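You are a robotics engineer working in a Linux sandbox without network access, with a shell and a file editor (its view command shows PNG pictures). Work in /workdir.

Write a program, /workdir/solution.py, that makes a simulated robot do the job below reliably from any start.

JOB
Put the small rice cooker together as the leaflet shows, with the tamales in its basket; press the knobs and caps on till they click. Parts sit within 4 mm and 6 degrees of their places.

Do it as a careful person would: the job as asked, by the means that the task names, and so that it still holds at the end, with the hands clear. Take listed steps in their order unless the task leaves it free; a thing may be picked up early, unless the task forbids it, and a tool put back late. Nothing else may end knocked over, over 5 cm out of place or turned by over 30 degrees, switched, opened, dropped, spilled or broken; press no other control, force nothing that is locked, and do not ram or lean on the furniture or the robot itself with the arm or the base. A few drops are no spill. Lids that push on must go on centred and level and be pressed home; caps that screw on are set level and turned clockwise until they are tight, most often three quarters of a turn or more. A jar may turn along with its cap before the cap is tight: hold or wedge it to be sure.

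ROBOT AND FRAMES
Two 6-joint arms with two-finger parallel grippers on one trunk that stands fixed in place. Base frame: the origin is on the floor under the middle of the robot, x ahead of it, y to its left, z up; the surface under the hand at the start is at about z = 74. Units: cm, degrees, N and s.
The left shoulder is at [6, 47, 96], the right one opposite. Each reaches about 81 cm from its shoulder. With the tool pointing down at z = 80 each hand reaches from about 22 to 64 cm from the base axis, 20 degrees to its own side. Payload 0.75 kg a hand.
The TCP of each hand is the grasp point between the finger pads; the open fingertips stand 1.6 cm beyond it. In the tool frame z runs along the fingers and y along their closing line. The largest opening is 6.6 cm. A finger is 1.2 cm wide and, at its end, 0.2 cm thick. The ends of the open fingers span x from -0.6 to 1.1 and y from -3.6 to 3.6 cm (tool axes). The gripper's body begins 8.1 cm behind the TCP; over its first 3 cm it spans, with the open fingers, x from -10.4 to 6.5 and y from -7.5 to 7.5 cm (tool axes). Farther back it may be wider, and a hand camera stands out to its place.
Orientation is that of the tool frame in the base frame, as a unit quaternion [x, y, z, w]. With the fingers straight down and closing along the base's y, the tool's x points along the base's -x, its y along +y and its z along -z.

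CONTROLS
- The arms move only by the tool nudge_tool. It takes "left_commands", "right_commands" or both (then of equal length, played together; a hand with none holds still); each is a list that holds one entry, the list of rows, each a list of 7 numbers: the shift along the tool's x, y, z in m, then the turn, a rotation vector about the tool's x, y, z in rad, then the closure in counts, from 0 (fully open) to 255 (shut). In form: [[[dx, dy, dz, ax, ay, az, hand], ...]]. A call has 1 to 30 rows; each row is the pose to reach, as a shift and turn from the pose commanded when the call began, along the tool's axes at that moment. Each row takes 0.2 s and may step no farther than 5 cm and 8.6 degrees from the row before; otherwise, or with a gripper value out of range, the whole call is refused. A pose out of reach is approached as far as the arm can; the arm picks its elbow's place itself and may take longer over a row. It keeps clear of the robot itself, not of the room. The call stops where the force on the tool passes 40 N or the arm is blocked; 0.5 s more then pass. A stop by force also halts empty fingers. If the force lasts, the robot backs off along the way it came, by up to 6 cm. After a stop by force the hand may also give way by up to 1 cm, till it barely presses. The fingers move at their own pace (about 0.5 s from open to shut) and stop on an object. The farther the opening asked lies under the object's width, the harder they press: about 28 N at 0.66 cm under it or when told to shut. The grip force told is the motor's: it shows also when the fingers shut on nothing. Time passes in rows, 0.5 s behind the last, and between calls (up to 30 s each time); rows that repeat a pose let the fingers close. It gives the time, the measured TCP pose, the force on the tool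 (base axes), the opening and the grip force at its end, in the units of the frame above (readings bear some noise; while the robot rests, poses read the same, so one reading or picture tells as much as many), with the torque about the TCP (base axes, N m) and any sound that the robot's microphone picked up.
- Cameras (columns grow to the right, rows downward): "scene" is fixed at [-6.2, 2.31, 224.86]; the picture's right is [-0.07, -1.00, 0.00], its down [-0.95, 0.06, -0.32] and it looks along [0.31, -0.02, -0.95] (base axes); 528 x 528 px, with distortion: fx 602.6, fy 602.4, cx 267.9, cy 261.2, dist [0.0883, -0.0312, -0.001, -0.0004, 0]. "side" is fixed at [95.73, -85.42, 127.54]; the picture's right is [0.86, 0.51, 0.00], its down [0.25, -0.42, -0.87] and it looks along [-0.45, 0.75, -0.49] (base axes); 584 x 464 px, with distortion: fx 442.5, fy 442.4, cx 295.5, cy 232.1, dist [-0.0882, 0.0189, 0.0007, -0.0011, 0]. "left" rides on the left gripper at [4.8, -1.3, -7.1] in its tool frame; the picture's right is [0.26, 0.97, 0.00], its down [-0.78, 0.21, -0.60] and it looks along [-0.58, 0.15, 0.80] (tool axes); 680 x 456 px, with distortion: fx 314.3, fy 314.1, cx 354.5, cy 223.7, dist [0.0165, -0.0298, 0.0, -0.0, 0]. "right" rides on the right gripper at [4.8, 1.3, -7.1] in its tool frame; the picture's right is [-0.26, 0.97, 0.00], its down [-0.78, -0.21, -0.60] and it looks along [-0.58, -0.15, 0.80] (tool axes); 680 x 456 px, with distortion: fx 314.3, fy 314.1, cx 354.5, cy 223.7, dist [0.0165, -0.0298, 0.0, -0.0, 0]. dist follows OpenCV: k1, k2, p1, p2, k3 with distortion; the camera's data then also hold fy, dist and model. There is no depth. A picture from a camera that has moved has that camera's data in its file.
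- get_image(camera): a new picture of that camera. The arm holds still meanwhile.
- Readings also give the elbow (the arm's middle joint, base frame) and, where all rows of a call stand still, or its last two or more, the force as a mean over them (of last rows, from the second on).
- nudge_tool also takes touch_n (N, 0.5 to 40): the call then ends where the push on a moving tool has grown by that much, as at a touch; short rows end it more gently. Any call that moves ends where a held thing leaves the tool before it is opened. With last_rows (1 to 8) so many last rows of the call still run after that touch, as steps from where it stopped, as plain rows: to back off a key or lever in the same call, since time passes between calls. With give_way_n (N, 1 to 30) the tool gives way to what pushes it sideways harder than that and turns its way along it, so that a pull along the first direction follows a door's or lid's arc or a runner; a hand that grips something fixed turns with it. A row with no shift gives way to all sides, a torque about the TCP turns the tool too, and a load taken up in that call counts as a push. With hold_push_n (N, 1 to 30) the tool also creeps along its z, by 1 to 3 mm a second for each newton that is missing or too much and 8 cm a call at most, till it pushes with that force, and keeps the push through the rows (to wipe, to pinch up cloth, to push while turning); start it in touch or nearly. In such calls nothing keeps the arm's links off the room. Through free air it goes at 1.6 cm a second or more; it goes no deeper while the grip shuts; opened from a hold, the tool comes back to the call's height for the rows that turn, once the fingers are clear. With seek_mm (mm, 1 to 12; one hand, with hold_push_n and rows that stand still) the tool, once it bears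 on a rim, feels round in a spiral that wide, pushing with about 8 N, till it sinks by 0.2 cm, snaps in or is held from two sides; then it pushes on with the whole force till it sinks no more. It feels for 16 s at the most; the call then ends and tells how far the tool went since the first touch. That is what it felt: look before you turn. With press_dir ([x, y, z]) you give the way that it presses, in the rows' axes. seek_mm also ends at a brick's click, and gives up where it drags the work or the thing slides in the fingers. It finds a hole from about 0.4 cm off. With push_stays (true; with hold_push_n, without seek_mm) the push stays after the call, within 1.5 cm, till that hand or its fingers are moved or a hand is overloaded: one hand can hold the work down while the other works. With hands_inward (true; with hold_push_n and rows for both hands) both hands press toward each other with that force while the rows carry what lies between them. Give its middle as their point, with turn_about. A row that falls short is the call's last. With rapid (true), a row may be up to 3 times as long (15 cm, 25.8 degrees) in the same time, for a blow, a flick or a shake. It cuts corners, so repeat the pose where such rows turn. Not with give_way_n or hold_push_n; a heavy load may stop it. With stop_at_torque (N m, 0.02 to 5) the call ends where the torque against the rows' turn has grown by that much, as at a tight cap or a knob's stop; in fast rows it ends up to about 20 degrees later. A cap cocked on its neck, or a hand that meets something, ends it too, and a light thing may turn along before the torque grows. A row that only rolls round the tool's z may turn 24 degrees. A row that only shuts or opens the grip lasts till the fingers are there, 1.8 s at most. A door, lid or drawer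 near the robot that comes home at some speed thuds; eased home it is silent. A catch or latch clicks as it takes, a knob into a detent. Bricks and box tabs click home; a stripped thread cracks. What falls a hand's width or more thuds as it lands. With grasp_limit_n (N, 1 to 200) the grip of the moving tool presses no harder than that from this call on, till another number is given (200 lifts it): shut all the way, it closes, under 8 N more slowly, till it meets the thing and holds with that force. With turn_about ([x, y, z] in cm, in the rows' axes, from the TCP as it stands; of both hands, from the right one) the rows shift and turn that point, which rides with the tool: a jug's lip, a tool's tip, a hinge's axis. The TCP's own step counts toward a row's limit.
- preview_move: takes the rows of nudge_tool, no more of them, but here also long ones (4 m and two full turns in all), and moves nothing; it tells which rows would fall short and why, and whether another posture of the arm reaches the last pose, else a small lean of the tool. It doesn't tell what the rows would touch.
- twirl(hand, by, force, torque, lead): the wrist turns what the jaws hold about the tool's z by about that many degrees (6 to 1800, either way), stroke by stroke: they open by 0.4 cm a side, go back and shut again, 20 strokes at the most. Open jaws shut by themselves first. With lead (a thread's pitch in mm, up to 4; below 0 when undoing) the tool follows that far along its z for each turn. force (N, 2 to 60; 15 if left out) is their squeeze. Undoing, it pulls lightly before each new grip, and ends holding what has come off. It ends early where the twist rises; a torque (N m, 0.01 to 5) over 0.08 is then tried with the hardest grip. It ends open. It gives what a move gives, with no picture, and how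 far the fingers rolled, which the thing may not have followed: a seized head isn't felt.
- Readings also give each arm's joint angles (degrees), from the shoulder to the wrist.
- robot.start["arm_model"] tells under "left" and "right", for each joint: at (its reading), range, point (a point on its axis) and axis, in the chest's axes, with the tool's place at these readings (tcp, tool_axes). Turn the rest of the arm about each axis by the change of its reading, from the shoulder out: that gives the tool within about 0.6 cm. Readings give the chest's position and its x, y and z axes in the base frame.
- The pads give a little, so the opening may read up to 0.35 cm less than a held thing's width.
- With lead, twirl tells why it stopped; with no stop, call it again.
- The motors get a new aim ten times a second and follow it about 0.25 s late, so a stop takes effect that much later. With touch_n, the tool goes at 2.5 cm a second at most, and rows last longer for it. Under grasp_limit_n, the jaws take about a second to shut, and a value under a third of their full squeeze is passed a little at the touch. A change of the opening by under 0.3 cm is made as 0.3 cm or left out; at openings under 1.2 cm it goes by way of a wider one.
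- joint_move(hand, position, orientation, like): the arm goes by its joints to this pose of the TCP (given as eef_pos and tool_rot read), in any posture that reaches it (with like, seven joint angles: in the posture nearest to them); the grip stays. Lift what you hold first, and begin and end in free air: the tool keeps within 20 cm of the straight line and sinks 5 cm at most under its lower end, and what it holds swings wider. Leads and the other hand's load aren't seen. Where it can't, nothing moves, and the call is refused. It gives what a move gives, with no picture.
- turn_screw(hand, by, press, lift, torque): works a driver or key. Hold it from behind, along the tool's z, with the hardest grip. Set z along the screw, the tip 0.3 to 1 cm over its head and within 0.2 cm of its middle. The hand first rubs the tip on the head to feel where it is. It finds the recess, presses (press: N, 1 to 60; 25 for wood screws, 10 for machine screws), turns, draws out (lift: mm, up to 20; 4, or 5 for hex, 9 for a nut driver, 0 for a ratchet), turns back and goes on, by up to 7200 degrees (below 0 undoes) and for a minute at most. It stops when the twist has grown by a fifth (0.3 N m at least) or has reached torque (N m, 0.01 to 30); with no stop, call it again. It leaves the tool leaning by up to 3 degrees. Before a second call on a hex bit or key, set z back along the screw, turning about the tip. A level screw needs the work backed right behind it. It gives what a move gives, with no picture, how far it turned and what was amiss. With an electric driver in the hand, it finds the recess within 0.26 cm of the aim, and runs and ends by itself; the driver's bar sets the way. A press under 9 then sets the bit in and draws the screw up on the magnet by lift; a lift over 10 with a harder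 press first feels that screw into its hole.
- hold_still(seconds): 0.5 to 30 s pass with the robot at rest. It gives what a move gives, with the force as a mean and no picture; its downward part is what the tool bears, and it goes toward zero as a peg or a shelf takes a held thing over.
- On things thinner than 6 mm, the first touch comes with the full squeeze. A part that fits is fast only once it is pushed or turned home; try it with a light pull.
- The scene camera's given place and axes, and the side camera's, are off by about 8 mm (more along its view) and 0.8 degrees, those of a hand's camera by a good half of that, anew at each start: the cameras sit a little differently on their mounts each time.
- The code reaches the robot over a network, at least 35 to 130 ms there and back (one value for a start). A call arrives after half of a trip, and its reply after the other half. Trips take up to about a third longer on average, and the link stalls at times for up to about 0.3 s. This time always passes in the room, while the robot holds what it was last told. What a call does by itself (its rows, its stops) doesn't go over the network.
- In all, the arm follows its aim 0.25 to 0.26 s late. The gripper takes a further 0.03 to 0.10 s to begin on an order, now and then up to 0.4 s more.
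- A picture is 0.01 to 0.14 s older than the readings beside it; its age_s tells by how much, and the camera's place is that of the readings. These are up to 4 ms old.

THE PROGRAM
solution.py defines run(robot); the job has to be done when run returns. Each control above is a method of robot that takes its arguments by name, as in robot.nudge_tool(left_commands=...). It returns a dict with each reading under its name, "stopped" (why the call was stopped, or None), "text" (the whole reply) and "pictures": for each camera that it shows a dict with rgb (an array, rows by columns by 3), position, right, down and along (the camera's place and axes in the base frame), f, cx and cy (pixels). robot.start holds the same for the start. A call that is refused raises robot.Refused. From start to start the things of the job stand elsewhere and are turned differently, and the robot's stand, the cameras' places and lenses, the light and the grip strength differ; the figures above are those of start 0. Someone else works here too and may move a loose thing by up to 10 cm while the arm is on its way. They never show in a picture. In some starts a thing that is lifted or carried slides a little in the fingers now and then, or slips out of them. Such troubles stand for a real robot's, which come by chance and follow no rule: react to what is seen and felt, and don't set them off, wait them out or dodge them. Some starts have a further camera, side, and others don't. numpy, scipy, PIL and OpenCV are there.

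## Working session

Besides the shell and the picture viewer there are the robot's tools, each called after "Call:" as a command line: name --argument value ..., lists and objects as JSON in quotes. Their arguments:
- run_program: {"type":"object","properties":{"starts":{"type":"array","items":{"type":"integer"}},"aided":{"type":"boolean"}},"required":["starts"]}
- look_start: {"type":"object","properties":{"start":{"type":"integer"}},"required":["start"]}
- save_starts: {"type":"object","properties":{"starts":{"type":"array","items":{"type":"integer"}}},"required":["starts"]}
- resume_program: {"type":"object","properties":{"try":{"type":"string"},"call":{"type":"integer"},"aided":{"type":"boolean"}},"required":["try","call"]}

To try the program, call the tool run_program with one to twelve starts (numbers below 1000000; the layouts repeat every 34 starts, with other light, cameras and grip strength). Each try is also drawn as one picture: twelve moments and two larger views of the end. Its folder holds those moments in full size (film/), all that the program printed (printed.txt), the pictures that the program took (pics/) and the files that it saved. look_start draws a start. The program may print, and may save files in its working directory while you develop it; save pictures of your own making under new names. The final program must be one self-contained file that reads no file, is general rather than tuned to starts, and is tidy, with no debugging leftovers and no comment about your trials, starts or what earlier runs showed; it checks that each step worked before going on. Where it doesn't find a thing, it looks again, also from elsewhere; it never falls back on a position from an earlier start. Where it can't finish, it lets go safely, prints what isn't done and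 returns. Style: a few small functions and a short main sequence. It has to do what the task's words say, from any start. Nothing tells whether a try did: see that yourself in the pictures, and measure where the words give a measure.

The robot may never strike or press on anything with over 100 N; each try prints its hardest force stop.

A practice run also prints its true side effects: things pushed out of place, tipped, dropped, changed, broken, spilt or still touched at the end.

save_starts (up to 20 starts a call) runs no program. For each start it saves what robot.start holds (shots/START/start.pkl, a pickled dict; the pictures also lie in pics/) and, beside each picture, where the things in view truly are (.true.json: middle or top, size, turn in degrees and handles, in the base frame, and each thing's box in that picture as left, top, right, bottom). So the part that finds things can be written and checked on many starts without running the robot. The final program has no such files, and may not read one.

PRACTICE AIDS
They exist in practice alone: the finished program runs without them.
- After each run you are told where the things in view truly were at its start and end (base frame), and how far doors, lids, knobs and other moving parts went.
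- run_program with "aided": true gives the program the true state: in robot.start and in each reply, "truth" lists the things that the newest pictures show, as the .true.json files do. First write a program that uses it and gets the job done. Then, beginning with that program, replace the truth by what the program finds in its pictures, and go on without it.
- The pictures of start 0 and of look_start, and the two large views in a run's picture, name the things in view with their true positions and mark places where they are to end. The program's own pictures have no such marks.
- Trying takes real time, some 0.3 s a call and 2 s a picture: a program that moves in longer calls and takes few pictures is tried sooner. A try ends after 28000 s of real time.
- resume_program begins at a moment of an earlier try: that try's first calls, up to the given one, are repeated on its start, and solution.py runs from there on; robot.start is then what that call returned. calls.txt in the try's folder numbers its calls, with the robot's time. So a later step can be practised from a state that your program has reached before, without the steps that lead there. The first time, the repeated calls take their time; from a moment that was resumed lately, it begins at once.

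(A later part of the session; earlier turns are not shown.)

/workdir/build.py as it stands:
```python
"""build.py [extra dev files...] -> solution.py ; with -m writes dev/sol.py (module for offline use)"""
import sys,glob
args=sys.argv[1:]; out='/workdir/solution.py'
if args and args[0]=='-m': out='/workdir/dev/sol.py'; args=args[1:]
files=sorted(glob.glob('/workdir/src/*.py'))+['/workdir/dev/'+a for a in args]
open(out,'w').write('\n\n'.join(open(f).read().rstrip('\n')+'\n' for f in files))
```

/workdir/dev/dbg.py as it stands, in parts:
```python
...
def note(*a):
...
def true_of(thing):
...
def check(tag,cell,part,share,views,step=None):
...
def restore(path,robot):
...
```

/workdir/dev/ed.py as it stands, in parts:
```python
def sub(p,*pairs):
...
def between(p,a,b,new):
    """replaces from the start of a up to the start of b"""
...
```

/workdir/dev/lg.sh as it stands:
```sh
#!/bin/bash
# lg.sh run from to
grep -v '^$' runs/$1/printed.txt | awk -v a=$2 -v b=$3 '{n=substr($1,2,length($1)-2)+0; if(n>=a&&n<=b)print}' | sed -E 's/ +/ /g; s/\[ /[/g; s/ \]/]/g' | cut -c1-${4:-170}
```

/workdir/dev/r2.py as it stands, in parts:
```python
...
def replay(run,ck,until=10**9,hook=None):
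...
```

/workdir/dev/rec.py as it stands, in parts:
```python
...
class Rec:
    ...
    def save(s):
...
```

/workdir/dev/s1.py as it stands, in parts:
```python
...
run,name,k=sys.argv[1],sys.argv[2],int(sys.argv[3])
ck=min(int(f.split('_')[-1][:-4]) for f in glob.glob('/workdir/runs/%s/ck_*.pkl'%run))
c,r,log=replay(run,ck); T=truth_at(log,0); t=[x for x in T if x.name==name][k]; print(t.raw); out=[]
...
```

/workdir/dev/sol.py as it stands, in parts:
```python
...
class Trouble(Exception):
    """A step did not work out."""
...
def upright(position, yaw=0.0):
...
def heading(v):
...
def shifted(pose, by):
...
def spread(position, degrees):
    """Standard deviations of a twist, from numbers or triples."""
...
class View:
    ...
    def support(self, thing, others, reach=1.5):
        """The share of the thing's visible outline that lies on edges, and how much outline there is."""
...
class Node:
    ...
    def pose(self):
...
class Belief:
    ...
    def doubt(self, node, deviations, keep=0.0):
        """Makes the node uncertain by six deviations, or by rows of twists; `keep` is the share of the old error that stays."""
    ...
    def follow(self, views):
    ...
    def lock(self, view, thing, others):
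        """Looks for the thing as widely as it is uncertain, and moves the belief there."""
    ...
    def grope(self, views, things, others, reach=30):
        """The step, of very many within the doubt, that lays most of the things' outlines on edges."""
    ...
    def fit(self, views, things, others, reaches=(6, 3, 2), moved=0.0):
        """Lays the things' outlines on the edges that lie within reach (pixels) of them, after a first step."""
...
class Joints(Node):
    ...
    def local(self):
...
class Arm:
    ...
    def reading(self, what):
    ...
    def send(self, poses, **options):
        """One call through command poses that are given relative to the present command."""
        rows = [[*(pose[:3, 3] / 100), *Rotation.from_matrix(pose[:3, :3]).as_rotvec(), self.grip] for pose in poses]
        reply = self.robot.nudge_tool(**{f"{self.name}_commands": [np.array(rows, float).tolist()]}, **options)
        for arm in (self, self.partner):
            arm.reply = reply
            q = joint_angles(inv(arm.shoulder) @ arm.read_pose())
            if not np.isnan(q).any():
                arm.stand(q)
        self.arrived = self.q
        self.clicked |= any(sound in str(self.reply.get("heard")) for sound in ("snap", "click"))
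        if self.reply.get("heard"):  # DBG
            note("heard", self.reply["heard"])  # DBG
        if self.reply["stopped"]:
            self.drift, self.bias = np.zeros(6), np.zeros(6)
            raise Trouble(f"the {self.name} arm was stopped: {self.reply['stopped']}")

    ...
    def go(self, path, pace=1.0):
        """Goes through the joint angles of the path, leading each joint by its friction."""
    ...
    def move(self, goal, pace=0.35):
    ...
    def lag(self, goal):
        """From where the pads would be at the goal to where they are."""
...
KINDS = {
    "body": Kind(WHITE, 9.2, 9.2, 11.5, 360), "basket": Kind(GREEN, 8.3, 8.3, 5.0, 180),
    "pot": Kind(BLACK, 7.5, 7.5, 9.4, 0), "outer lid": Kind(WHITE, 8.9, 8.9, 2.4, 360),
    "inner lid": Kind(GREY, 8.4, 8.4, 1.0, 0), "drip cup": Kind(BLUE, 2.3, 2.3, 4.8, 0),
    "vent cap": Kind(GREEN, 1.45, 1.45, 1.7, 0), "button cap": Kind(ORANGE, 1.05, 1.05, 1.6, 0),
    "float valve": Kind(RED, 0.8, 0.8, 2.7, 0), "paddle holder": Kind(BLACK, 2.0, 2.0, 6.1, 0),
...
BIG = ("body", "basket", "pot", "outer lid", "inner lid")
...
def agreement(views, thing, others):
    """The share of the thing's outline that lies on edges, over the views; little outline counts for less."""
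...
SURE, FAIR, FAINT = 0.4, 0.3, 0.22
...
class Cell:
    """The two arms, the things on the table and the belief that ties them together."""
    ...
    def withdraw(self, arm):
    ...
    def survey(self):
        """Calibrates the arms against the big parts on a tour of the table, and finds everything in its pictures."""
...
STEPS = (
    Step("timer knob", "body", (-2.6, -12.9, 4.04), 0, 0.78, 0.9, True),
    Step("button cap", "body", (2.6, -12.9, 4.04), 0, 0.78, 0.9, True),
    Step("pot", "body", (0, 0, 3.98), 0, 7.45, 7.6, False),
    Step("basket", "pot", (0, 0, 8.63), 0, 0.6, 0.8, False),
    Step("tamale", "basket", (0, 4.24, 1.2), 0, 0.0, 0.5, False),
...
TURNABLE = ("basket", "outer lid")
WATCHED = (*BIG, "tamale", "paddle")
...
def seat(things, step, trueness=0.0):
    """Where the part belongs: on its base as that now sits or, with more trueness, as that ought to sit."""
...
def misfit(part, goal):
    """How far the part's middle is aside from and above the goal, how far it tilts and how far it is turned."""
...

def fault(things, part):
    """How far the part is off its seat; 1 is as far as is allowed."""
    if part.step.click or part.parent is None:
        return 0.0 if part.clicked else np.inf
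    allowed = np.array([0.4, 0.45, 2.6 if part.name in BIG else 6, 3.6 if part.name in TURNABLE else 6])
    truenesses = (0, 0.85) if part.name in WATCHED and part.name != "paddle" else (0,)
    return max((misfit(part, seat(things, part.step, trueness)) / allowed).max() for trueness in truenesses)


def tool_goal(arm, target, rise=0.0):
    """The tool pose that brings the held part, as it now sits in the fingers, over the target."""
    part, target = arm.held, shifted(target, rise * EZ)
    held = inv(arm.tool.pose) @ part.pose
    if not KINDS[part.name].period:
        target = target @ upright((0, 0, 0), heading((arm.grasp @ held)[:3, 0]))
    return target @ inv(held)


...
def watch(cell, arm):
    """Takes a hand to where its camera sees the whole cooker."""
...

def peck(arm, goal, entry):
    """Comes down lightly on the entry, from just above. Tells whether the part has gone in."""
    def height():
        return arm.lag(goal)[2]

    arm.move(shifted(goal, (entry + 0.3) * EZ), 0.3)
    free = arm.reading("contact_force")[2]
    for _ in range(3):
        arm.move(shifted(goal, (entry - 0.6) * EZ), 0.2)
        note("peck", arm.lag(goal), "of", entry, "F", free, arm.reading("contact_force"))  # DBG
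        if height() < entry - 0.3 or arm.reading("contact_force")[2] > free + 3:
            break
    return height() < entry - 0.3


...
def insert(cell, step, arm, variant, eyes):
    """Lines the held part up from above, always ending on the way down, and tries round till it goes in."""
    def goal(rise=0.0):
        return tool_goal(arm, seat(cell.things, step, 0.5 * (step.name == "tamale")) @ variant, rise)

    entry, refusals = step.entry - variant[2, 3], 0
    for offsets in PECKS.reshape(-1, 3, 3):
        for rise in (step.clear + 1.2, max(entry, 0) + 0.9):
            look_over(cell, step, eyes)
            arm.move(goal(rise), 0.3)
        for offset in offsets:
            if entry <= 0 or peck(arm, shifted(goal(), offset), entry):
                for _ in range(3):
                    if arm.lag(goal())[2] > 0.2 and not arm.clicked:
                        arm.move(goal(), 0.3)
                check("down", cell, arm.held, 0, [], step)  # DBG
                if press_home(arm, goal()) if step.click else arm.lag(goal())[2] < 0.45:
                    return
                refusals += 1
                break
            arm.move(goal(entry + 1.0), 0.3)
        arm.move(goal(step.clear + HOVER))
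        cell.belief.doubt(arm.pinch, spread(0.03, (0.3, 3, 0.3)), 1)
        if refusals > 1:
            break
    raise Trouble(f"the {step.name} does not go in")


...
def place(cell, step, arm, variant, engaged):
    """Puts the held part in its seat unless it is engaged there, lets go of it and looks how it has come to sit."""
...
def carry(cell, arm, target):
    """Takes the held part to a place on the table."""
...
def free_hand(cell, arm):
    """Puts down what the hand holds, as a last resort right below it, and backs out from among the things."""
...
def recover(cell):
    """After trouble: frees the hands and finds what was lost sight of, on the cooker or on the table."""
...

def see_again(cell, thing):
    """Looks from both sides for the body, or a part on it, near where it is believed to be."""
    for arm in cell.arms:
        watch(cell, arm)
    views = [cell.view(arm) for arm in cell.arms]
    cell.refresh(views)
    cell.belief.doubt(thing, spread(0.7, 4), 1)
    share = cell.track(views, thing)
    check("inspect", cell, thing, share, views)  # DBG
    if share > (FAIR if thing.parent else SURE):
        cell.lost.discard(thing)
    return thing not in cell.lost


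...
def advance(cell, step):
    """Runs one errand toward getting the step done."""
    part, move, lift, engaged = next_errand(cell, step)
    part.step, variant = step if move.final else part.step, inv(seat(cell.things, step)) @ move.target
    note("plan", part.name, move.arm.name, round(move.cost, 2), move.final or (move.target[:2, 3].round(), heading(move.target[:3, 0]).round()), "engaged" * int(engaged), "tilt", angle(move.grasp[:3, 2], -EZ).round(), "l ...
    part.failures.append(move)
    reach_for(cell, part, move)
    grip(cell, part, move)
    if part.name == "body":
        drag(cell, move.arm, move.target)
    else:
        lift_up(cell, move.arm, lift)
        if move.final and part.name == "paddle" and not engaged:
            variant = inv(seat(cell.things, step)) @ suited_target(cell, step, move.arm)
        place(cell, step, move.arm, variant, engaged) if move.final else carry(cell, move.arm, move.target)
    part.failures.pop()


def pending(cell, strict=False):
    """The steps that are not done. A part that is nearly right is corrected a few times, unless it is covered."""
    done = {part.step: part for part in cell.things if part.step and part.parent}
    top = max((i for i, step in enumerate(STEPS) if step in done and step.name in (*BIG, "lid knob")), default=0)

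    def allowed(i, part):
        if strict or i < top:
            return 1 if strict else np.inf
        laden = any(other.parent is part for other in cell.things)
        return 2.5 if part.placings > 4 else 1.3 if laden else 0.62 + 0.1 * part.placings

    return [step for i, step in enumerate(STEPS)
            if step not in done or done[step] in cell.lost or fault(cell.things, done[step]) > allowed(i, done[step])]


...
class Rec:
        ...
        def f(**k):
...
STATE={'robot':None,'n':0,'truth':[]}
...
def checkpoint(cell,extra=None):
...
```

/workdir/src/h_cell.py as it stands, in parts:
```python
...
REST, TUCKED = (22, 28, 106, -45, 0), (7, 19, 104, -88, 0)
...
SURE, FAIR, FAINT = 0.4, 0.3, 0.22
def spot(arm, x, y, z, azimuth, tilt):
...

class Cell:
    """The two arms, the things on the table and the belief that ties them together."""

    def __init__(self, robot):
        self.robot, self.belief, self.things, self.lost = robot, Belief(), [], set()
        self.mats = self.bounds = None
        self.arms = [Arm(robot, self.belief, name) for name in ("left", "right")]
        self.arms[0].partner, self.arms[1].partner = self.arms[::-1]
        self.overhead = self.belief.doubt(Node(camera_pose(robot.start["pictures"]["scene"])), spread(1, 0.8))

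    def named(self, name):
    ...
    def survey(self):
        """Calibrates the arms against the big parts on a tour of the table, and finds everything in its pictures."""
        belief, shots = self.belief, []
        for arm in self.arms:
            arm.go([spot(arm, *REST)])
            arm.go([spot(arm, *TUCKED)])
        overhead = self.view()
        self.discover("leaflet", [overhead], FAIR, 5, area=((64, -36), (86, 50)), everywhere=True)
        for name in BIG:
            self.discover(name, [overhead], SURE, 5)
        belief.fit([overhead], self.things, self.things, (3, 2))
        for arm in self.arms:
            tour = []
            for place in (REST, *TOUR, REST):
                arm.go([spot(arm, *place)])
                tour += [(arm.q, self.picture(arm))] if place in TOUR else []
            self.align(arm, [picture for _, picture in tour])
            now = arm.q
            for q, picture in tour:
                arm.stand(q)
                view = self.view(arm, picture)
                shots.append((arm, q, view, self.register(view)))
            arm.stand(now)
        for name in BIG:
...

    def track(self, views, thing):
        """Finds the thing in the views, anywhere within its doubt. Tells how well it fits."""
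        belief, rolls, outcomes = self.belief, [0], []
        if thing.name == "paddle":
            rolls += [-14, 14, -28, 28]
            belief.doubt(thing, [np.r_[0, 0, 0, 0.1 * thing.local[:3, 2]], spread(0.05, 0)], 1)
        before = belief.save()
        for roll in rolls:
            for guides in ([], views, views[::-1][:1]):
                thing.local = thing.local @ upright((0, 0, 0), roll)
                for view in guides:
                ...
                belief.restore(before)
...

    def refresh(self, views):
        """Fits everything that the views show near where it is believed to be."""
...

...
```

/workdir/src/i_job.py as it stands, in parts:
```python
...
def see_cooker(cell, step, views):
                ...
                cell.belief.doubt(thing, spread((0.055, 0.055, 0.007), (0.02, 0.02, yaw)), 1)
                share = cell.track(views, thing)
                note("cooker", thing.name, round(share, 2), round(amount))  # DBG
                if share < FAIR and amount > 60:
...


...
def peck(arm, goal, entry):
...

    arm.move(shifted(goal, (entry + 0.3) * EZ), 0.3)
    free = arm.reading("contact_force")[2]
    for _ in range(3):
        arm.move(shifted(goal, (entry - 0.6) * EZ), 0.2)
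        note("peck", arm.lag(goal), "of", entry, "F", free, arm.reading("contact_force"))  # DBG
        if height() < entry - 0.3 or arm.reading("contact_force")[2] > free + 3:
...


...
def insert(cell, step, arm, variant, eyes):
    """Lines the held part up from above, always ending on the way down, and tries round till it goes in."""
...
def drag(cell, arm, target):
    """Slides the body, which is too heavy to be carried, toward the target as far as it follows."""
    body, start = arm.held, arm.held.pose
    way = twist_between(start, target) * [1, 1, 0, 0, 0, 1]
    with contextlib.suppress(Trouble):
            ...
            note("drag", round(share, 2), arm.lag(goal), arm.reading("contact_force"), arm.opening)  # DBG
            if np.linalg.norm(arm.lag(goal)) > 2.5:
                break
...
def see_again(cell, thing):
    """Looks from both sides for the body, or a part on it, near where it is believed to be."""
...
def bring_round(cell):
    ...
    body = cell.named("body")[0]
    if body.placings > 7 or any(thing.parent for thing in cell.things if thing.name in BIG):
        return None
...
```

```bash
cd /workdir && for s in 2 38 40 10; do echo "== $s"; python dev/score.py 017 $s "outer lid" | tail -14; done; dev/lg.sh 017_start2 328 380 150
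```

```text
== 2
347 ouid(-0.1 -0.1 -0.0|-3 T1)
348 ouid(0.0 0.0 0.1|-1 T3)
349 ouid(0.1 -0.0 -0.0|-2 T0)
367 ouid(0.1 -0.1 -0.0|0 T1)
368 ouid(0.0 0.0 -0.0|0 T0)
370 ouid(0.1 -0.1 -0.0|0 T0)
371 ouid(0.1 -0.1 -0.0|-1 T2)
372 ouid(0.0 0.0 0.1|-2 T3)
374 ouid(0.0 0.0 -0.0|-2 T0)
375 ouid(0.0 0.0 -0.0|-4 T0)
394 ouid(-0.1 0.1 -0.0|-4 T0)
395 ouid(0.0 0.0 -0.0|-4 T0)
397 ouid(-0.1 -0.1 -0.0|-4 T0)
2    15 ta1 2.7 oud 1.0/-4 pae 1.0/12
== 38
353 ouid(0.0 0.0 -0.0|5 T0)
364 ouid(-0.1 -0.0 -0.0|7 T0)
372 ouid(-0.1 -0.0 -0.0|6 T0)
383 ouid(0.1 -0.1 -0.0|6 T0)
384 ouid(0.0 0.0 -0.0|6 T0)
386 ouid(0.0 0.0 0.1|6 T0)
389 ouid(0.1 0.0 0.2|0 T0)
390 ouid(-0.0 0.1 -0.0|0 T1)
393 ouid(-0.0 0.1 -0.0|0 T0)
417 ouid(0.0 0.0 0.1|-2 T3)
418 ouid(0.0 0.0 0.1|-3 T3)
419 ouid(-0.1 -0.0 0.2|-3 T3)
420 ouid(0.0 0.0 -0.0|-3 T0)
38   15 oud 0.0/-3
== 40
356 ouid(-0.1 -0.1 -0.0|0 T0)
359 ouid(0.0 0.0 0.2|0 T0)
360 ouid(0.1 0.1 -0.0|0 T0)
387 ouid(0.1 0.1 -0.0|2 T0)
409 ouid(0.0 0.0 -0.0|3 T0)
410 ouid(0.0 0.0 -0.0|3 T2)
411 ouid(-0.1 0.1 0.1|2 T3)
412 ouid(-0.1 0.1 -0.0|2 T2)
413 ouid(-0.1 0.1 -0.0|2 T0)
433 ouid(-0.1 -0.0 -0.0|2 T0)
434 ouid(-0.1 0.1 -0.0|2 T0)
522 ouid(0.0 0.0 -0.0|3 T1)
524 ouid(-0.1 0.1 -0.0|3 T0)
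40   15 ta1 2.7 ta1 2.5 oud 1.0/3
== 10
386 ouid(0.0 0.0 -0.0|2 T1)
387 ouid(0.0 0.0 -0.0|3 T0)
388 ouid(-0.0 -0.1 -0.0|2 T0)
390 ouid(-0.1 0.0 -0.0|3 T0)
391 ouid(0.0 0.0 -0.0|3 T0)
392 ouid(0.0 0.0 0.1|2 T3)
393 ouid(0.0 0.0 0.1|1 T3)
394 ouid(0.0 0.0 0.1|0 T3)
395 ouid(0.0 0.1 0.1|0 T2)
396 ouid(0.0 0.0 -0.0|0 T0)
415 ouid(0.0 0.1 -0.0|0 T0)
417 ouid(0.0 0.0 -0.0|0 T0)
418 ouid(0.0 0.1 -0.0|0 T0)
10   15 
[328] cooker body 0.68 304
[328] cooker inner lid 0.32 60
[328] placed outer lid 0.66/0.47 off [0. 0.08 -0.] t0.0 y0.3 | err [0. 0.08 -0.8] T0 dy-1 z0.2
[328] final outer lid 0.15 off [0. 0.06 -0.] t0.1 y0.3 | err [0. 0.05 -0.8] T0 dy-1 z0.2
[328] checkpoint 328 t=524
[328] plan float valve left 0.2 True tilt 30.0 lean 0.0 0.0 -0.0
[332] pick float valve 0.49/0.54 | err [-0.43 0.1 -0.2] T0
[334] pick float valve 0.61/0.45 | err [-0.4 0.05 -0.17] T0
[335] grip 1.47 26.9 [-0.14 0.14 -0.19] [-2.5, -0.4, 5.6]
[337] held float valve 0.44/0.22 | err [-0.34 0.02 -0.18] T1 hand [0.02 0.02 -0.03] [-0.1 0. 0.]
[341] cooker outer lid 0.66 120
[341] held float valve 0.51/0.47 | err [0.05 -0.28 -0.17] T5 hand [0.09 0.03 -0.01] [-0.2 0.4 0.1]
[341] over float valve 0.00/0.47 off [-0.19 0.05 3.37] t1.0 y0.0 | err [0.04 -0.32 0.67] T5 z4.6 hand [0.09 0.03 -0.01] [-0.2 0.4 0.1]
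[343] cooker outer lid 0.65 116
[343] held float valve 0.57/0.45 | err [0.03 -0.27 -0.09] T3 hand [0.11 0.03 -0.03] [-0.3 1. 0.2]
[343] over float valve 0.00/0.45 off [-0.02 -0.04 2.54] t0.3 y0.0 | err [0.03 -0.31 0.74] T3 z3.7 hand [0.11 0.03 -0.03] [-0.3 1. 0.2]
[346] peck [-0.05 0.06 0.84] of 1.22 F 3.7 [7.6, -3.0, 14.3]
[347] down float valve 0.00 off [-0.08 -0.12 -0.12] t0.2 y0.0 hand [0.11 0.03 -0.03] [-0.3 1. 0.2]
[350] cooker outer lid 0.63 158
[350] placed float valve 0.68/0.70 off [0.05 0.05 -0.11] t0.3 y0.0 | err [0.07 -0.19 0.69] T0 z1.1
[350] final float valve 0.34 off [0.04 0.12 -0.01] t0.2 y0.0 | err [0.07 -0.08 0.79] T0 z1.1
[350] checkpoint 350 t=564
[350] plan vent cap right 0.15 True tilt 30.0 lean 0.0 0.0 0.1
[354] pick vent cap 0.61/0.69 | err [0.29 -0.08 -0.02] T0
[356] pick vent cap 0.62/0.63 | err [0.27 -0.05 -0.01] T0
[357] grip 2.78 27.0 [0.08 -0.1 -0.11] [-4.0, -3.9, 7.1]
[359] held vent cap 0.57/0.67 | err [0.25 -0.05 0.01] T1 hand [-0. -0.01 -0.02] [-0. 0.2 0.]
[362] cooker outer lid 0.6 135
[362] held vent cap 0.61/0.61 | err [-0.15 0.17 -0.09] T0 hand [0.03 -0.01 -0.02] [-0. 0.2 0.]
[362] over vent cap 0.00/0.61 off [-0.37 0.33 3.59] t0.2 y0.0 | err [0. 0.15 0.74] T0 z6.0 hand [0.03 -0.01 -0.02] [-0. 0.2 0.]
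[364] cooker outer lid 0.54 116
[364] held vent cap 0.57/0.63 | err [-0.15 0.11 -0.01] T0 hand [0.03 -0.01 -0.02] [-0. 0.3 0.]
[364] over vent cap 0.00/0.63 off [0.11 -0.02 2.37] t0.2 y0.0 | err [0.01 0.09 0.81] T0 z4.8 hand [0.03 -0.01 -0.02] [-0. 0.3 0.]
[367] peck [0.02 0.18 0.88] of 0.9 F -3.0 [1.4, 2.8, 3.4]
[370] peck [-0.05 0.08 0.33] of 0.9 F 3.5 [0.0, 0.9, 3.1]
[371] down vent cap 0.00 off [0.02 0.01 -0.02] t0.2 y0.0 hand [0.03 -0.01 -0.02] [-0. 0.3 0.]
[372] heard snap
[372] push 8 [-0.05 -0.06 -0.22] [1.9, 4.0, 12.2]
[376] cooker outer lid 0.55 102
[376] placed vent cap 0.66/0.76 off [-0.02 -0.07 -0.01] t0.0 y0.0 | err [-0.03 0.12 0.73] T0 z2.4
[376] final vent cap 0.00 off [-0.01 -0.05 -0.] t0.2 y0.0 | err [-0.03 0.11 0.74] T0 z2.4
[376] checkpoint 376 t=605
[376] plan lid knob left 0.0 True tilt 20.0 lean 0.0 0.0 -0.0
[380] pick lid knob 0.58/0.74 | err [-0.31 -0.01 -0.08] T0
```

```bash
cd /workdir && cat dev/ed.py dev/r2.py dev/r6.py; dev/lg.sh 017_start17 40 130 170 | grep -vE "cooker|held|over|peck" | head -70
```

```text
def sub(p,*pairs):
    p='/workdir/src/'+p if '/' not in p else p; s=open(p).read()
    for a,b in zip(pairs[::2],pairs[1::2]):
        assert s.count(a)==1,(p,a,s.count(a)); s=s.replace(a,b)
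    open(p,'w').write(s)
def between(p,a,b,new):
    """replaces from the start of a up to the start of b"""
    p='/workdir/src/'+p if '/' not in p else p; s=open(p).read(); i=s.index(a); j=s.index(b,i) if b else len(s)
    open(p,'w').write(s[:i]+new+s[j:])
"""replays from a checkpoint with the logged replies: r2.py run ck ; hooks can be set"""
from p5 import *
def replay(run,ck,until=10**9,hook=None):
    log=load_log('/workdir/runs/%s/log.pkl'%run); r=Replay(log); r.i=int(ck); r.log=log[:r.i+1]; sol.STATE['robot']=r
    c=restore('/workdir/runs/%s/ck_%s.pkl'%(run,ck),r)[0]; sol.STATE['base']=0; sol.checkpoint=lambda *a:None
    return c,r,log
def truth_at(log,k):
    T={}
    for n,kk,o,t in log[:k+1]:
        now={}
        for x in o.get('truth') or []: now.setdefault(x['name'],[]).append(x)
        T.update(now)
    return truth_things([x for v in T.values() for x in v if NAMES.get(x['name'],x['name']) in SHAPES])
"""replays an errand from a checkpoint with the logged moves (plan may differ): paddle roll"""
from r2 import *
import os; os.chdir('/tmp')
run,ck,end=sys.argv[1],sys.argv[2],int(sys.argv[3])
c,r,log=replay(run,ck); part=c.named('paddle')[0]
roll=lambda:np.degrees(np.arcsin(part.pose[2,0])).round(1) if part.pose[2,2]<.7 else heading((inv(c.named('body')[0].pose)@part.pose)[:3,0]).round(1)
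print('start roll',roll())
held=None
while r.i<end:
    n,k,o,t=log[r.i+1]
    if n=='nudge_tool':
        a=c.arms['right_commands' in k]; g=k[a.name+'_commands'][0][-1][-1]
        try: a.send([np.eye(4)])
        except Trouble: pass
        if g==255 and not a.held:
            a.pinch.local,a.held=frame(PAD),part; c.attach(part,a.pinch,spread(.02,.1)); c.belief.doubt(a.pinch,spread(.1,1.5)); print('grip')
        if g<250 and a.held: a.held=None; c.put(part,part.pose); print('release')
    else:
        V=[]
        while log[r.i+1][0]=='get_image': V.append(c.view(c.arms[log[r.i+1][1]['camera']=='right']))
        a=[a for a in c.arms if a.held]
        if a: examine(c,a[0],V)
        else: s=c.track(V,part); c.refresh(V); sol.check('t',c,part,s,V)
        print('    roll',roll())
[40] pick body 0.72/0.58 | err [0. 0. 0.] T0 dy0
[42] pick body 0.70/0.53 | err [0. 0. 0.] T0 dy0
[43] grip 1.44 28.1 [0.18 0.01 0.01] [-8.2, 9.3, 0.3]
[44] drag 0.11 [0.11 0.13 -0.16] [9.0, -11.2, -1.9] 1.47
[45] drag 0.22 [-0.05 0.1 -0.11] [4.5, -7.6, -4.6] 1.61
[46] drag 0.33 [0.09 0.03 -0.06] [6.8, -9.6, -3.1] 1.75
[47] drag 0.44 [0.13 0.18 -0.03] [5.7, -6.6, -4.4] 1.85
[48] drag 0.56 [0.19 0.23 0.03] [5.2, -2.2, -3.1] 1.96
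[49] drag 0.67 [0.2 0.07 0.08] [-5.2, 8.8, 3.4] 2.06
[50] drag 0.78 [0.2 -0.05 0.12] [-7.1, 9.1, 0.6] 2.17
[51] drag 0.89 [0.27 -0.01 0.14] [-7.2, 8.9, 0.9] 2.24
[52] drag 1.0 [0.14 -0.08 0.15] [-10.1, 10.1, 3.5] 2.24
[54] checkpoint 54 t=125
[61] inspect body 0.49/0.39 | err [0. 0. 0.] T0 dy0
[61] checkpoint 61 t=135
[61] plan timer knob left 0.0 True tilt 20.0 lean 0.0 -0.0 -0.0
[66] pick timer knob 0.57/0.58 | err [0.07 0.01 -0.03] T0
[68] pick timer knob 0.64/0.38 | err [0.06 0. -0.03] T0
[69] grip 2.59 27.8 [0.02 0.22 -0.27] [-2.3, 5.0, 4.5]
[82] TROUBLE the left arm was stopped: stopped in row 5 (left hand): the force on the tool passed its limit at 43 N (the readings are from after the stop); the commanded 
[90] checkpoint 90 t=182
[90] plan timer knob right 0.0 True tilt 20.0 lean 0.0 -0.0 -0.0
[94] pick timer knob 0.60/0.53 | err [-1.56 -1.97 -0.04] T0
[96] pick timer knob 0.58/0.13 | err [-1.57 -2.17 -0.05] T0
[97] grip 2.55 27.9 [0.24 -0.12 0.08] [-1.3, -1.1, 3.6]
[102] TROUBLE the body is not where it was
[116] inspect body 0.52/0.42 | err [0. 0. 0.] T0 dy0
[116] checkpoint 116 t=220
[116] plan timer knob right 0.82 True tilt 40.0 lean 0.0 0.0 -0.3
[120] pick timer knob 0.57/0.43 | err [0.02 0.01 0.08] T0
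[123] pick timer knob 0.58/0.33 | err [0.04 -0.02 0.02] T0
[124] grip 2.59 28.0 [0.03 0.11 -0.] [-0.8, -3.8, 4.5]
[129] TROUBLE the body is not where it was
```

```bash
cd /workdir && cat > /tmp/e1.py <<'EOF'
import sys; sys.path.insert(0,'/workdir/dev')
from ed import *
between('h_cell.py','    def track(self, views, thing):','    def refresh(self, views):','''    def track(self, views, thing, turns=()):
        """Finds the thing in the views, anywhere within its doubt, or else turned about its axis. Tells how well it fits."""
        belief, before, outcomes = self.belief, self.belief.save(), []
        rolls = thing.name == "paddle"
        free = bool(turns) or thing.pose[2, 2] < 0.7
        for yaw in (0, *(turns or (-14, 14, -28, 28) * rolls)):
            for guides in ([], views, views[::-1][:1]):
                thing.local = thing.local @ upright((0, 0, 0), yaw)
                if rolls:
                    belief.doubt(thing, [np.r_[0, 0, 0, (0.1 if free or yaw else 0.02) * thing.local[:3, 2]], spread(0.05, 0)], 1)
                for view in guides:
                    belief.lock(view, thing, self.things)
                belief.fit(views, [thing], self.things, (4, 2.5), belief.grope(views, [thing], self.things))
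                share = max(agreement([view], thing, self.things) for view in views)
                outcomes.append((agreement(views, thing, self.things) - abs(yaw) / (1000 if free else 180), share, belief.save()))
                belief.restore(before)
                if outcomes[-1][0] > 0.5:
                    break
        note("rolls", np.array([o[0] for o in outcomes])) if len(outcomes) > 3 else 0  # DBG
        _, share, state = max(outcomes, key=lambda outcome: outcome[0])
        belief.restore(state if share > FAINT else before)
        belief.follow(views)
        return share

''')
sub('i_job.py','''    share = cell.track(views, thing)
    check("inspect"''','''    share = cell.track(views, thing, np.outer(range(8, 49, 8), (1, -1)).ravel().tolist() if KINDS[thing.name].period else ())
    check("inspect"''',
'''    body, start = arm.held, arm.held.pose
''','''    body, start, opening = arm.held, arm.held.pose, arm.opening
''',
'''            if np.linalg.norm(arm.lag(goal)) > 2.5:''','''            if np.linalg.norm(arm.lag(goal)) > 2.5 or abs(arm.opening - opening) > 0.35:''',
'if body.placings > 7 or','if body.placings > 11 or',
'''    free = arm.reading("contact_force")[2]
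''','''    free = arm.reading("contact_force")[2]
    if free > 16:
        raise Trouble(f"something is in the way of the {arm.held.name}")
''')
EOF
python /tmp/e1.py && python build.py -m rec.py dbg.py && cat > dev/r7.py <<'EOF'
"""see_again replay: r7.py run ck"""
from r2 import *
import os,time; os.chdir('/tmp')
run,ck=sys.argv[1],sys.argv[2]
c,r,log=replay(run,ck); t=time.time()
while log[r.i+1][0]=='nudge_tool':
    k=log[r.i+1][1]; a=c.arms['right_commands' in k]; a.send([np.eye(4)])
sol.watch=lambda *a:None
print(see_again(c,c.named('body')[0]),time.time()-t)
b=c.named('body')[0]; print(b.pose[:3,3],heading(b.pose[:3,0]),true_of(b)[0],true_of(b)[2]['yaw'])
EOF
cd dev && OMP_NUM_THREADS=1 python r7.py 017_start17 54
```

```text
[61] rolls [0.44 0.43 0.43 0.44 0.47 0.41 0.42 0.41 0.26 0.45 0.39 0.44 0.4  0.39 0.4  0.65 0.4  0.37 0.38 0.65 0.38 0.37 0.15 0.65 0.37 0.35 0.36 0.46 0.48 0.42 0.37 0.36 0.14]
[61] inspect body 0.70/0.55  | err [0. 0. 0.] T0 dy0
True 14.738790273666382
[49.4   8.83 73.81] -14.23585802241747 [49.1   8.88 79.7 ] -14.0
```

```bash
cd /workdir && cat > dev/r8.py <<'EOF'
"""final review shares: r8.py runs..."""
from r2 import *
import os,glob; os.chdir('/tmp')
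for run in sys.argv[1:]:
    ck=max(int(f.split('ck_')[1][:-4]) for f in glob.glob('/workdir/runs/%s/ck_*'%run))
    c,r,log=replay(run,ck)
    while log[r.i+1][0]=='nudge_tool':
        k=log[r.i+1][1]; a=c.arms['right_commands' in k]; a.send([np.eye(4)])
    V=[c.view(a) for a in c.arms]; c.refresh(V)
    print(run[4:],' '.join('%s %s'%(t.name[:2]+t.name[-2:],','.join('%.2f/%d'%v.support(t,c.things,2.5) for v in V)) for t in c.things if t.parent))
EOF
cd dev && OMP_NUM_THREADS=1 python r8.py 017_start{2,7,10,17,40,38,15,32}
```

```text
start2 baet 0.74/51,0.72/49 poot 0.42/5,0.41/5 ouid 0.76/141,0.73/151 inid 0.00/0,0.00/0 drup 0.71/87,0.73/96 veap 0.73/22,0.81/47 buap 0.68/17,0.84/45 flve 0.77/45,0.78/45 paer 0.00/0,0.76/83 liob 0.66/70,0.70/70 pale 0.70/31,0.47/73 tiob 0.00/0,0.50/47 tale 0.00/0,0.00/0 tale 0.00/0,0.00/0 tale 0.00/0,0.00/0
start7 baet 0.73/41,0.69/41 poot 0.13/5,0.57/4 ouid 0.74/120,0.59/135 inid 0.00/0,0.00/0 drup 0.79/92,0.70/63 veap 0.68/25,0.80/47 buap 0.77/45,0.83/45 flve 0.74/45,0.53/45 paer 0.59/14,0.74/82 liob 0.68/70,0.71/69 pale 0.66/11,0.60/74 tiob 0.70/47,0.59/47 tale 0.00/0,0.00/0 tale 0.00/0,0.00/0 tale 0.00/0,0.00/0
start10 baet 0.75/46,0.59/39 poot 0.42/4,0.62/4 ouid 0.79/137,0.76/126 inid 0.00/0,0.00/0 drup 0.73/91,0.62/43 veap 0.66/30,0.85/47 buap 0.79/45,0.86/36 flve 0.81/45,0.68/45 paer 0.56/3,0.77/60 liob 0.69/70,0.73/69 pale 0.72/29,0.77/75 tiob 0.65/47,0.73/47 tale 0.00/0,0.00/0 tale 0.00/0,0.00/0 tale 0.00/0,0.00/0
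start17 baet 0.75/43,0.72/49 poot 0.49/5,0.46/5 ouid 0.78/114,0.61/123 inid 0.00/0,0.00/0 drup 0.75/93,0.76/94 veap 0.66/24,0.79/47 buap 0.66/22,0.80/45 flve 0.81/45,0.77/45 paer 0.00/0,0.72/83 liob 0.68/69,0.66/69 pale 0.76/31,0.59/77 tiob 0.71/22,0.45/37 tale 0.00/0,0.00/0 tale 0.00/0,0.00/0 tale 0.00/0,0.00/0
start40 baet 0.72/51,0.71/37 poot 0.46/4,0.00/0 ouid 0.77/145,0.76/135 inid 0.00/0,0.00/0 drup 0.68/94,0.76/85 veap 0.64/19,0.82/47 buap 0.85/30,0.85/39 flve 0.73/45,0.80/45 paer 0.00/0,0.73/83 liob 0.61/70,0.73/70 pale 0.73/33,0.76/73 tiob 0.41/25,0.69/47 tale 0.00/0,0.00/0 tale 0.00/0,0.00/0 tale 0.00/0,0.00/0
start38 baet 0.79/49,0.58/40 poot 0.44/4,0.31/5 ouid 0.82/138,0.69/127 inid 0.00/0,0.00/0 veap 0.69/37,0.78/47 buap 0.84/45,0.79/45 flve 0.83/45,0.57/32 paer 0.76/45,0.69/82 liob 0.73/70,0.61/70 pale 0.71/40,0.69/75 tiob 0.74/47,0.65/47 tale 0.00/0,0.00/0 tale 0.00/0,0.00/0 tale 0.00/0,0.00/0 drup 0.75/94,0.65/77
start15 baet 0.77/50,0.65/39 poot 0.40/4,0.43/5 ouid 0.77/137,0.64/124 inid 0.00/0,0.00/0 drup 0.70/86,0.67/25 veap 0.66/33,0.83/47 buap 0.78/45,0.82/45 flve 0.82/45,0.58/45 paer 0.70/58,0.71/71 liob 0.74/70,0.68/70 pale 0.66/16,0.66/75 tiob 0.73/47,0.67/47 tale 0.00/0,0.00/0 tale 0.00/0,0.00/0 tale 0.00/0,0.00/0
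start32 baet 0.71/50,0.63/40 poot 0.73/5,0.61/4 ouid 0.79/140,0.55/134 inid 0.00/0,0.00/0 drup 0.74/93,0.67/36 veap 0.65/31,0.80/47 buap 0.79/45,0.80/45 flve 0.79/45,0.62/45 paer 0.68/75,0.69/80 liob 0.68/70,0.68/69 pale 0.56/78,0.60/75 tiob 0.67/47,0.66/47 tale 0.00/0,0.00/0 tale 0.00/0,0.00/0 tale 0.00/0,0.00/0
```

```bash
cd /workdir && cat > /tmp/e2.py <<'EOF'
import sys; sys.path.insert(0,'/workdir/dev')
from ed import *
between('i_job.py','def fault(things, part):','def tool_goal','''def fault(things, part, turn_allowed=6.0):
    """How far the part is off its seat; 1 is as far as is allowed."""
    if part.step.click or part.parent is None:
        return 0.0 if part.clicked else np.inf
    allowed = np.array([0.4, 0.45, 2.6 if part.name in BIG else 6, turn_allowed])
    truenesses = (0, 0.85) if part.name in WATCHED and part.name != "paddle" else (0,)
    return max((misfit(part, seat(things, part.step, trueness)) / allowed).max() for trueness in truenesses)


''')
between('i_job.py','def pending(cell, strict=False):',None,'''def seated(cell):
    return {part.step: part for part in cell.things if part.step and part.parent and part not in cell.lost}


def pending(cell):
    """The steps that are still to do. A part that is nearly right is corrected a few times, unless it is covered."""
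    done = seated(cell)
    top = max((i for i, step in enumerate(STEPS) if step in done and step.name in (*BIG, "lid knob")), default=0)

    def good(part):
        laden = any(other.parent is part for other in cell.things)
        allowed = 2.5 if part.placings > 4 else 1.3 if laden else 0.62 + 0.1 * part.placings
        return fault(cell.things, part, 2.8 if part.name in TURNABLE else 6) <= allowed

    return [step for i, step in enumerate(STEPS) if step not in done or i >= top and not good(done[step])]


def review(cell):
    """Looks the finished cooker over from both sides. Tells which steps have come undone."""
    with contextlib.suppress(Trouble):
        views = views_of_cooker(cell)
        for part in seated(cell).values():
            shares = [share for share, amount in (view.support(part, cell.things, 2.5) for view in views) if amount > 25]
            if max(shares, default=1) < FAIR:
                cell.lost.add(part)
    return pending(cell)


def assemble(cell):
    """Works through the steps, with as many errands and fresh attempts as each takes."""
    attempts, troubled = Counter(), False
    while steps := pending(cell) or review(cell):
        attempts[steps[0]] += 1
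        if attempts[steps[0]] > 24:
            raise Trouble(f"the {steps[0].name} could not be put in its place")
        try:
            recover(cell) if troubled or cell.lost else advance(cell, steps[0])
            troubled = False
            checkpoint(cell)  # DBG
        except Trouble as trouble:
            note("TROUBLE", trouble)  # DBG
            troubled = True


def stand_clear(cell, arm):
    """Leaves nothing in the hand, and takes it away from the things."""
    for _ in range(5):
        with contextlib.suppress(Trouble):
            free_hand(cell, arm)
            return cell.withdraw(arm)


def report(cell):
    done = seated(cell)
    undone = [step.name for step in STEPS if step not in done or fault(cell.things, done[step]) > 1]
    print(f"Not done, or not well in place: {', '.join(undone)}." if undone else "The rice cooker is put together.")


def run(robot):
    cell = Cell(robot)
    cell = resumed(cell)  # DBG
    try:
        cell.survey()
        checkpoint(cell)  # DBG
        assemble(cell)
    except Exception as error:
        print(f"Giving up: {error}")
        traceback.print_exc(file=__import__("sys").stdout)  # DBG
    for arm in cell.arms:
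        stand_clear(cell, arm)
    report(cell)
''')
sub('i_job.py','''def see_again(cell, thing):
    """Looks from both sides for the body, or a part on it, near where it is believed to be."""
    for arm in cell.arms:
        watch(cell, arm)
    views = [cell.view(arm) for arm in cell.arms]
    cell.refresh(views)
''','''def views_of_cooker(cell):
    for arm in cell.arms:
        watch(cell, arm)
    views = [cell.view(arm) for arm in cell.arms]
    cell.refresh(views)
    return views


def see_again(cell, thing):
    """Looks from both sides for the body, or a part on it, near where it is believed to be."""
    views = views_of_cooker(cell)
''',
'''        place(cell, step, move.arm, variant, engaged) if move.final else carry(cell, move.arm, move.target)
''','''        place(cell, step, move.arm, variant, engaged) if move.final else carry(cell, move.arm, move.target)
''',
'''    raise Trouble(f"the {step.name} does not go in")''','''    cell.lost.add(cell.named("body")[0])
    raise Trouble(f"the {step.name} does not go in")''',
'''            if entry <= 0 or peck(arm, shifted(goal(), offset), entry):''','''            if entry <= 0 or peck(cell, arm, shifted(goal(), offset), entry):''',
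'def peck(arm, goal, entry):','def peck(cell, arm, goal, entry):',
'''    if free > 16:
''','''    if free > 16:
        cell.lost.add(cell.named("body")[0])
''')
sub('e_arm.py','''        reply = self.robot.nudge_tool(**{f"{self.name}_commands": [np.array(rows, float).tolist()]}, **options)
''','''        try:
            reply = self.robot.nudge_tool(**{f"{self.name}_commands": [np.array(rows, float).tolist()]}, **options)
        except self.robot.Refused as refusal:
            raise Trouble(f"the {self.name} arm refused: {refusal}") from refusal
''')
EOF
python /tmp/e2.py && cat > dev/m1.py <<'EOF'
def resumed(cell):
    if RESUME: cell,_=restore(RESUME,cell.robot); cell.survey=lambda:None
    return cell
real_run=run
def run(robot):
    r=Rec(robot); STATE['robot']=r
    try: real_run(r); r.get_image(camera='scene')
    except Exception: traceback.print_exc(file=__import__('sys').stdout)
    r.save(); print('\n'*2500)
RESUME=None
EOF
cat > build.py <<'EOF'
"""build.py [extra dev files...] -> solution.py ; -m writes dev/sol.py (module for offline use) ; no dev files = final (DBG lines stripped)"""
import sys,glob
args=sys.argv[1:]; out='/workdir/solution.py'
if args and args[0]=='-m': out='/workdir/dev/sol.py'; args=args[1:]
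files=sorted(glob.glob('/workdir/src/*.py'))+['/workdir/dev/'+a for a in args]
text='\n\n'.join(open(f).read().rstrip('\n')+'\n' for f in files)
if not args:
    lines=text.split('\n'); text='\n'.join(l for l in lines if not l.endswith('# DBG'))
compile(text,out,'exec'); open(out,'w').write(text)
EOF
grep -n "survey" dev/dbg.py; python build.py && python -m pyflakes solution.py 2>&1 | head; grep -n "class Replay" -A14 dev/p5.py dev/*.py | head -30
```

```text
python3.13: No module named pyflakes
dev/off.py:38:class Replay:
dev/off.py-39-    def __init__(s,log): s.start=log[0][2]; s.all=log; s.i=0; s.log=log[:1]
dev/off.py-40-    def __getattr__(s,name):
dev/off.py-41-        def f(**k):
dev/off.py-42-            s.i+=1; assert s.all[s.i][0]==name,(s.i,name); s.log=s.all[:s.i+1]; return s.all[s.i][2]
dev/off.py-43-        return f
dev/off.py-44-def pictures(log):
dev/off.py-45-    """index, hand, q, opening, picture, truth"""
dev/off.py-46-    out=[]
dev/off.py-47-    for i,(n,k,o,t) in enumerate(log):
dev/off.py-48-        if n!='get_image': last=o
dev/off.py-49-        elif k['camera']!='scene':
dev/off.py-50-            h=k['camera']; s=1 if h=='left' else -1
dev/off.py-51-            qs={g:joint_angles(inv(frame(np.add(log[0][2]['chest position'],(6,47*(1 if g=='left' else -1),0))))@frame(last[g+'_eef_pos'],Rotation.from_quat(last[g+'_tool_rot']).as_matrix())) for g in('left','right')}
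dev/off.py-52-            out.append((i,h,qs,last,o['pictures'][h],o.get('truth')))
```

```bash
cd /workdir && cat > /tmp/e3.py <<'EOF'
import sys; sys.path.insert(0,'/workdir/dev')
from ed import *
sub('/workdir/dev/m1.py','cell.survey=lambda:None','Cell.survey=lambda s:None')
sub('h_cell.py','''class Cell:
''','''def visit(arm, place):
    """Goes straight to a spot high over the table."""
    for _ in range(3):
        with contextlib.suppress(Trouble):
            return arm.go([spot(arm, *place)])


class Cell:
''','''            arm.go([spot(arm, *REST)])
            arm.go([spot(arm, *TUCKED)])
''','''            visit(arm, REST)
            visit(arm, TUCKED)
''','''                arm.go([spot(arm, *place)])
''','''                visit(arm, place)
''')
EOF
python /tmp/e3.py && python build.py rec.py dbg.py m1.py && python build.py -m rec.py dbg.py
```

```text
(no output)
```

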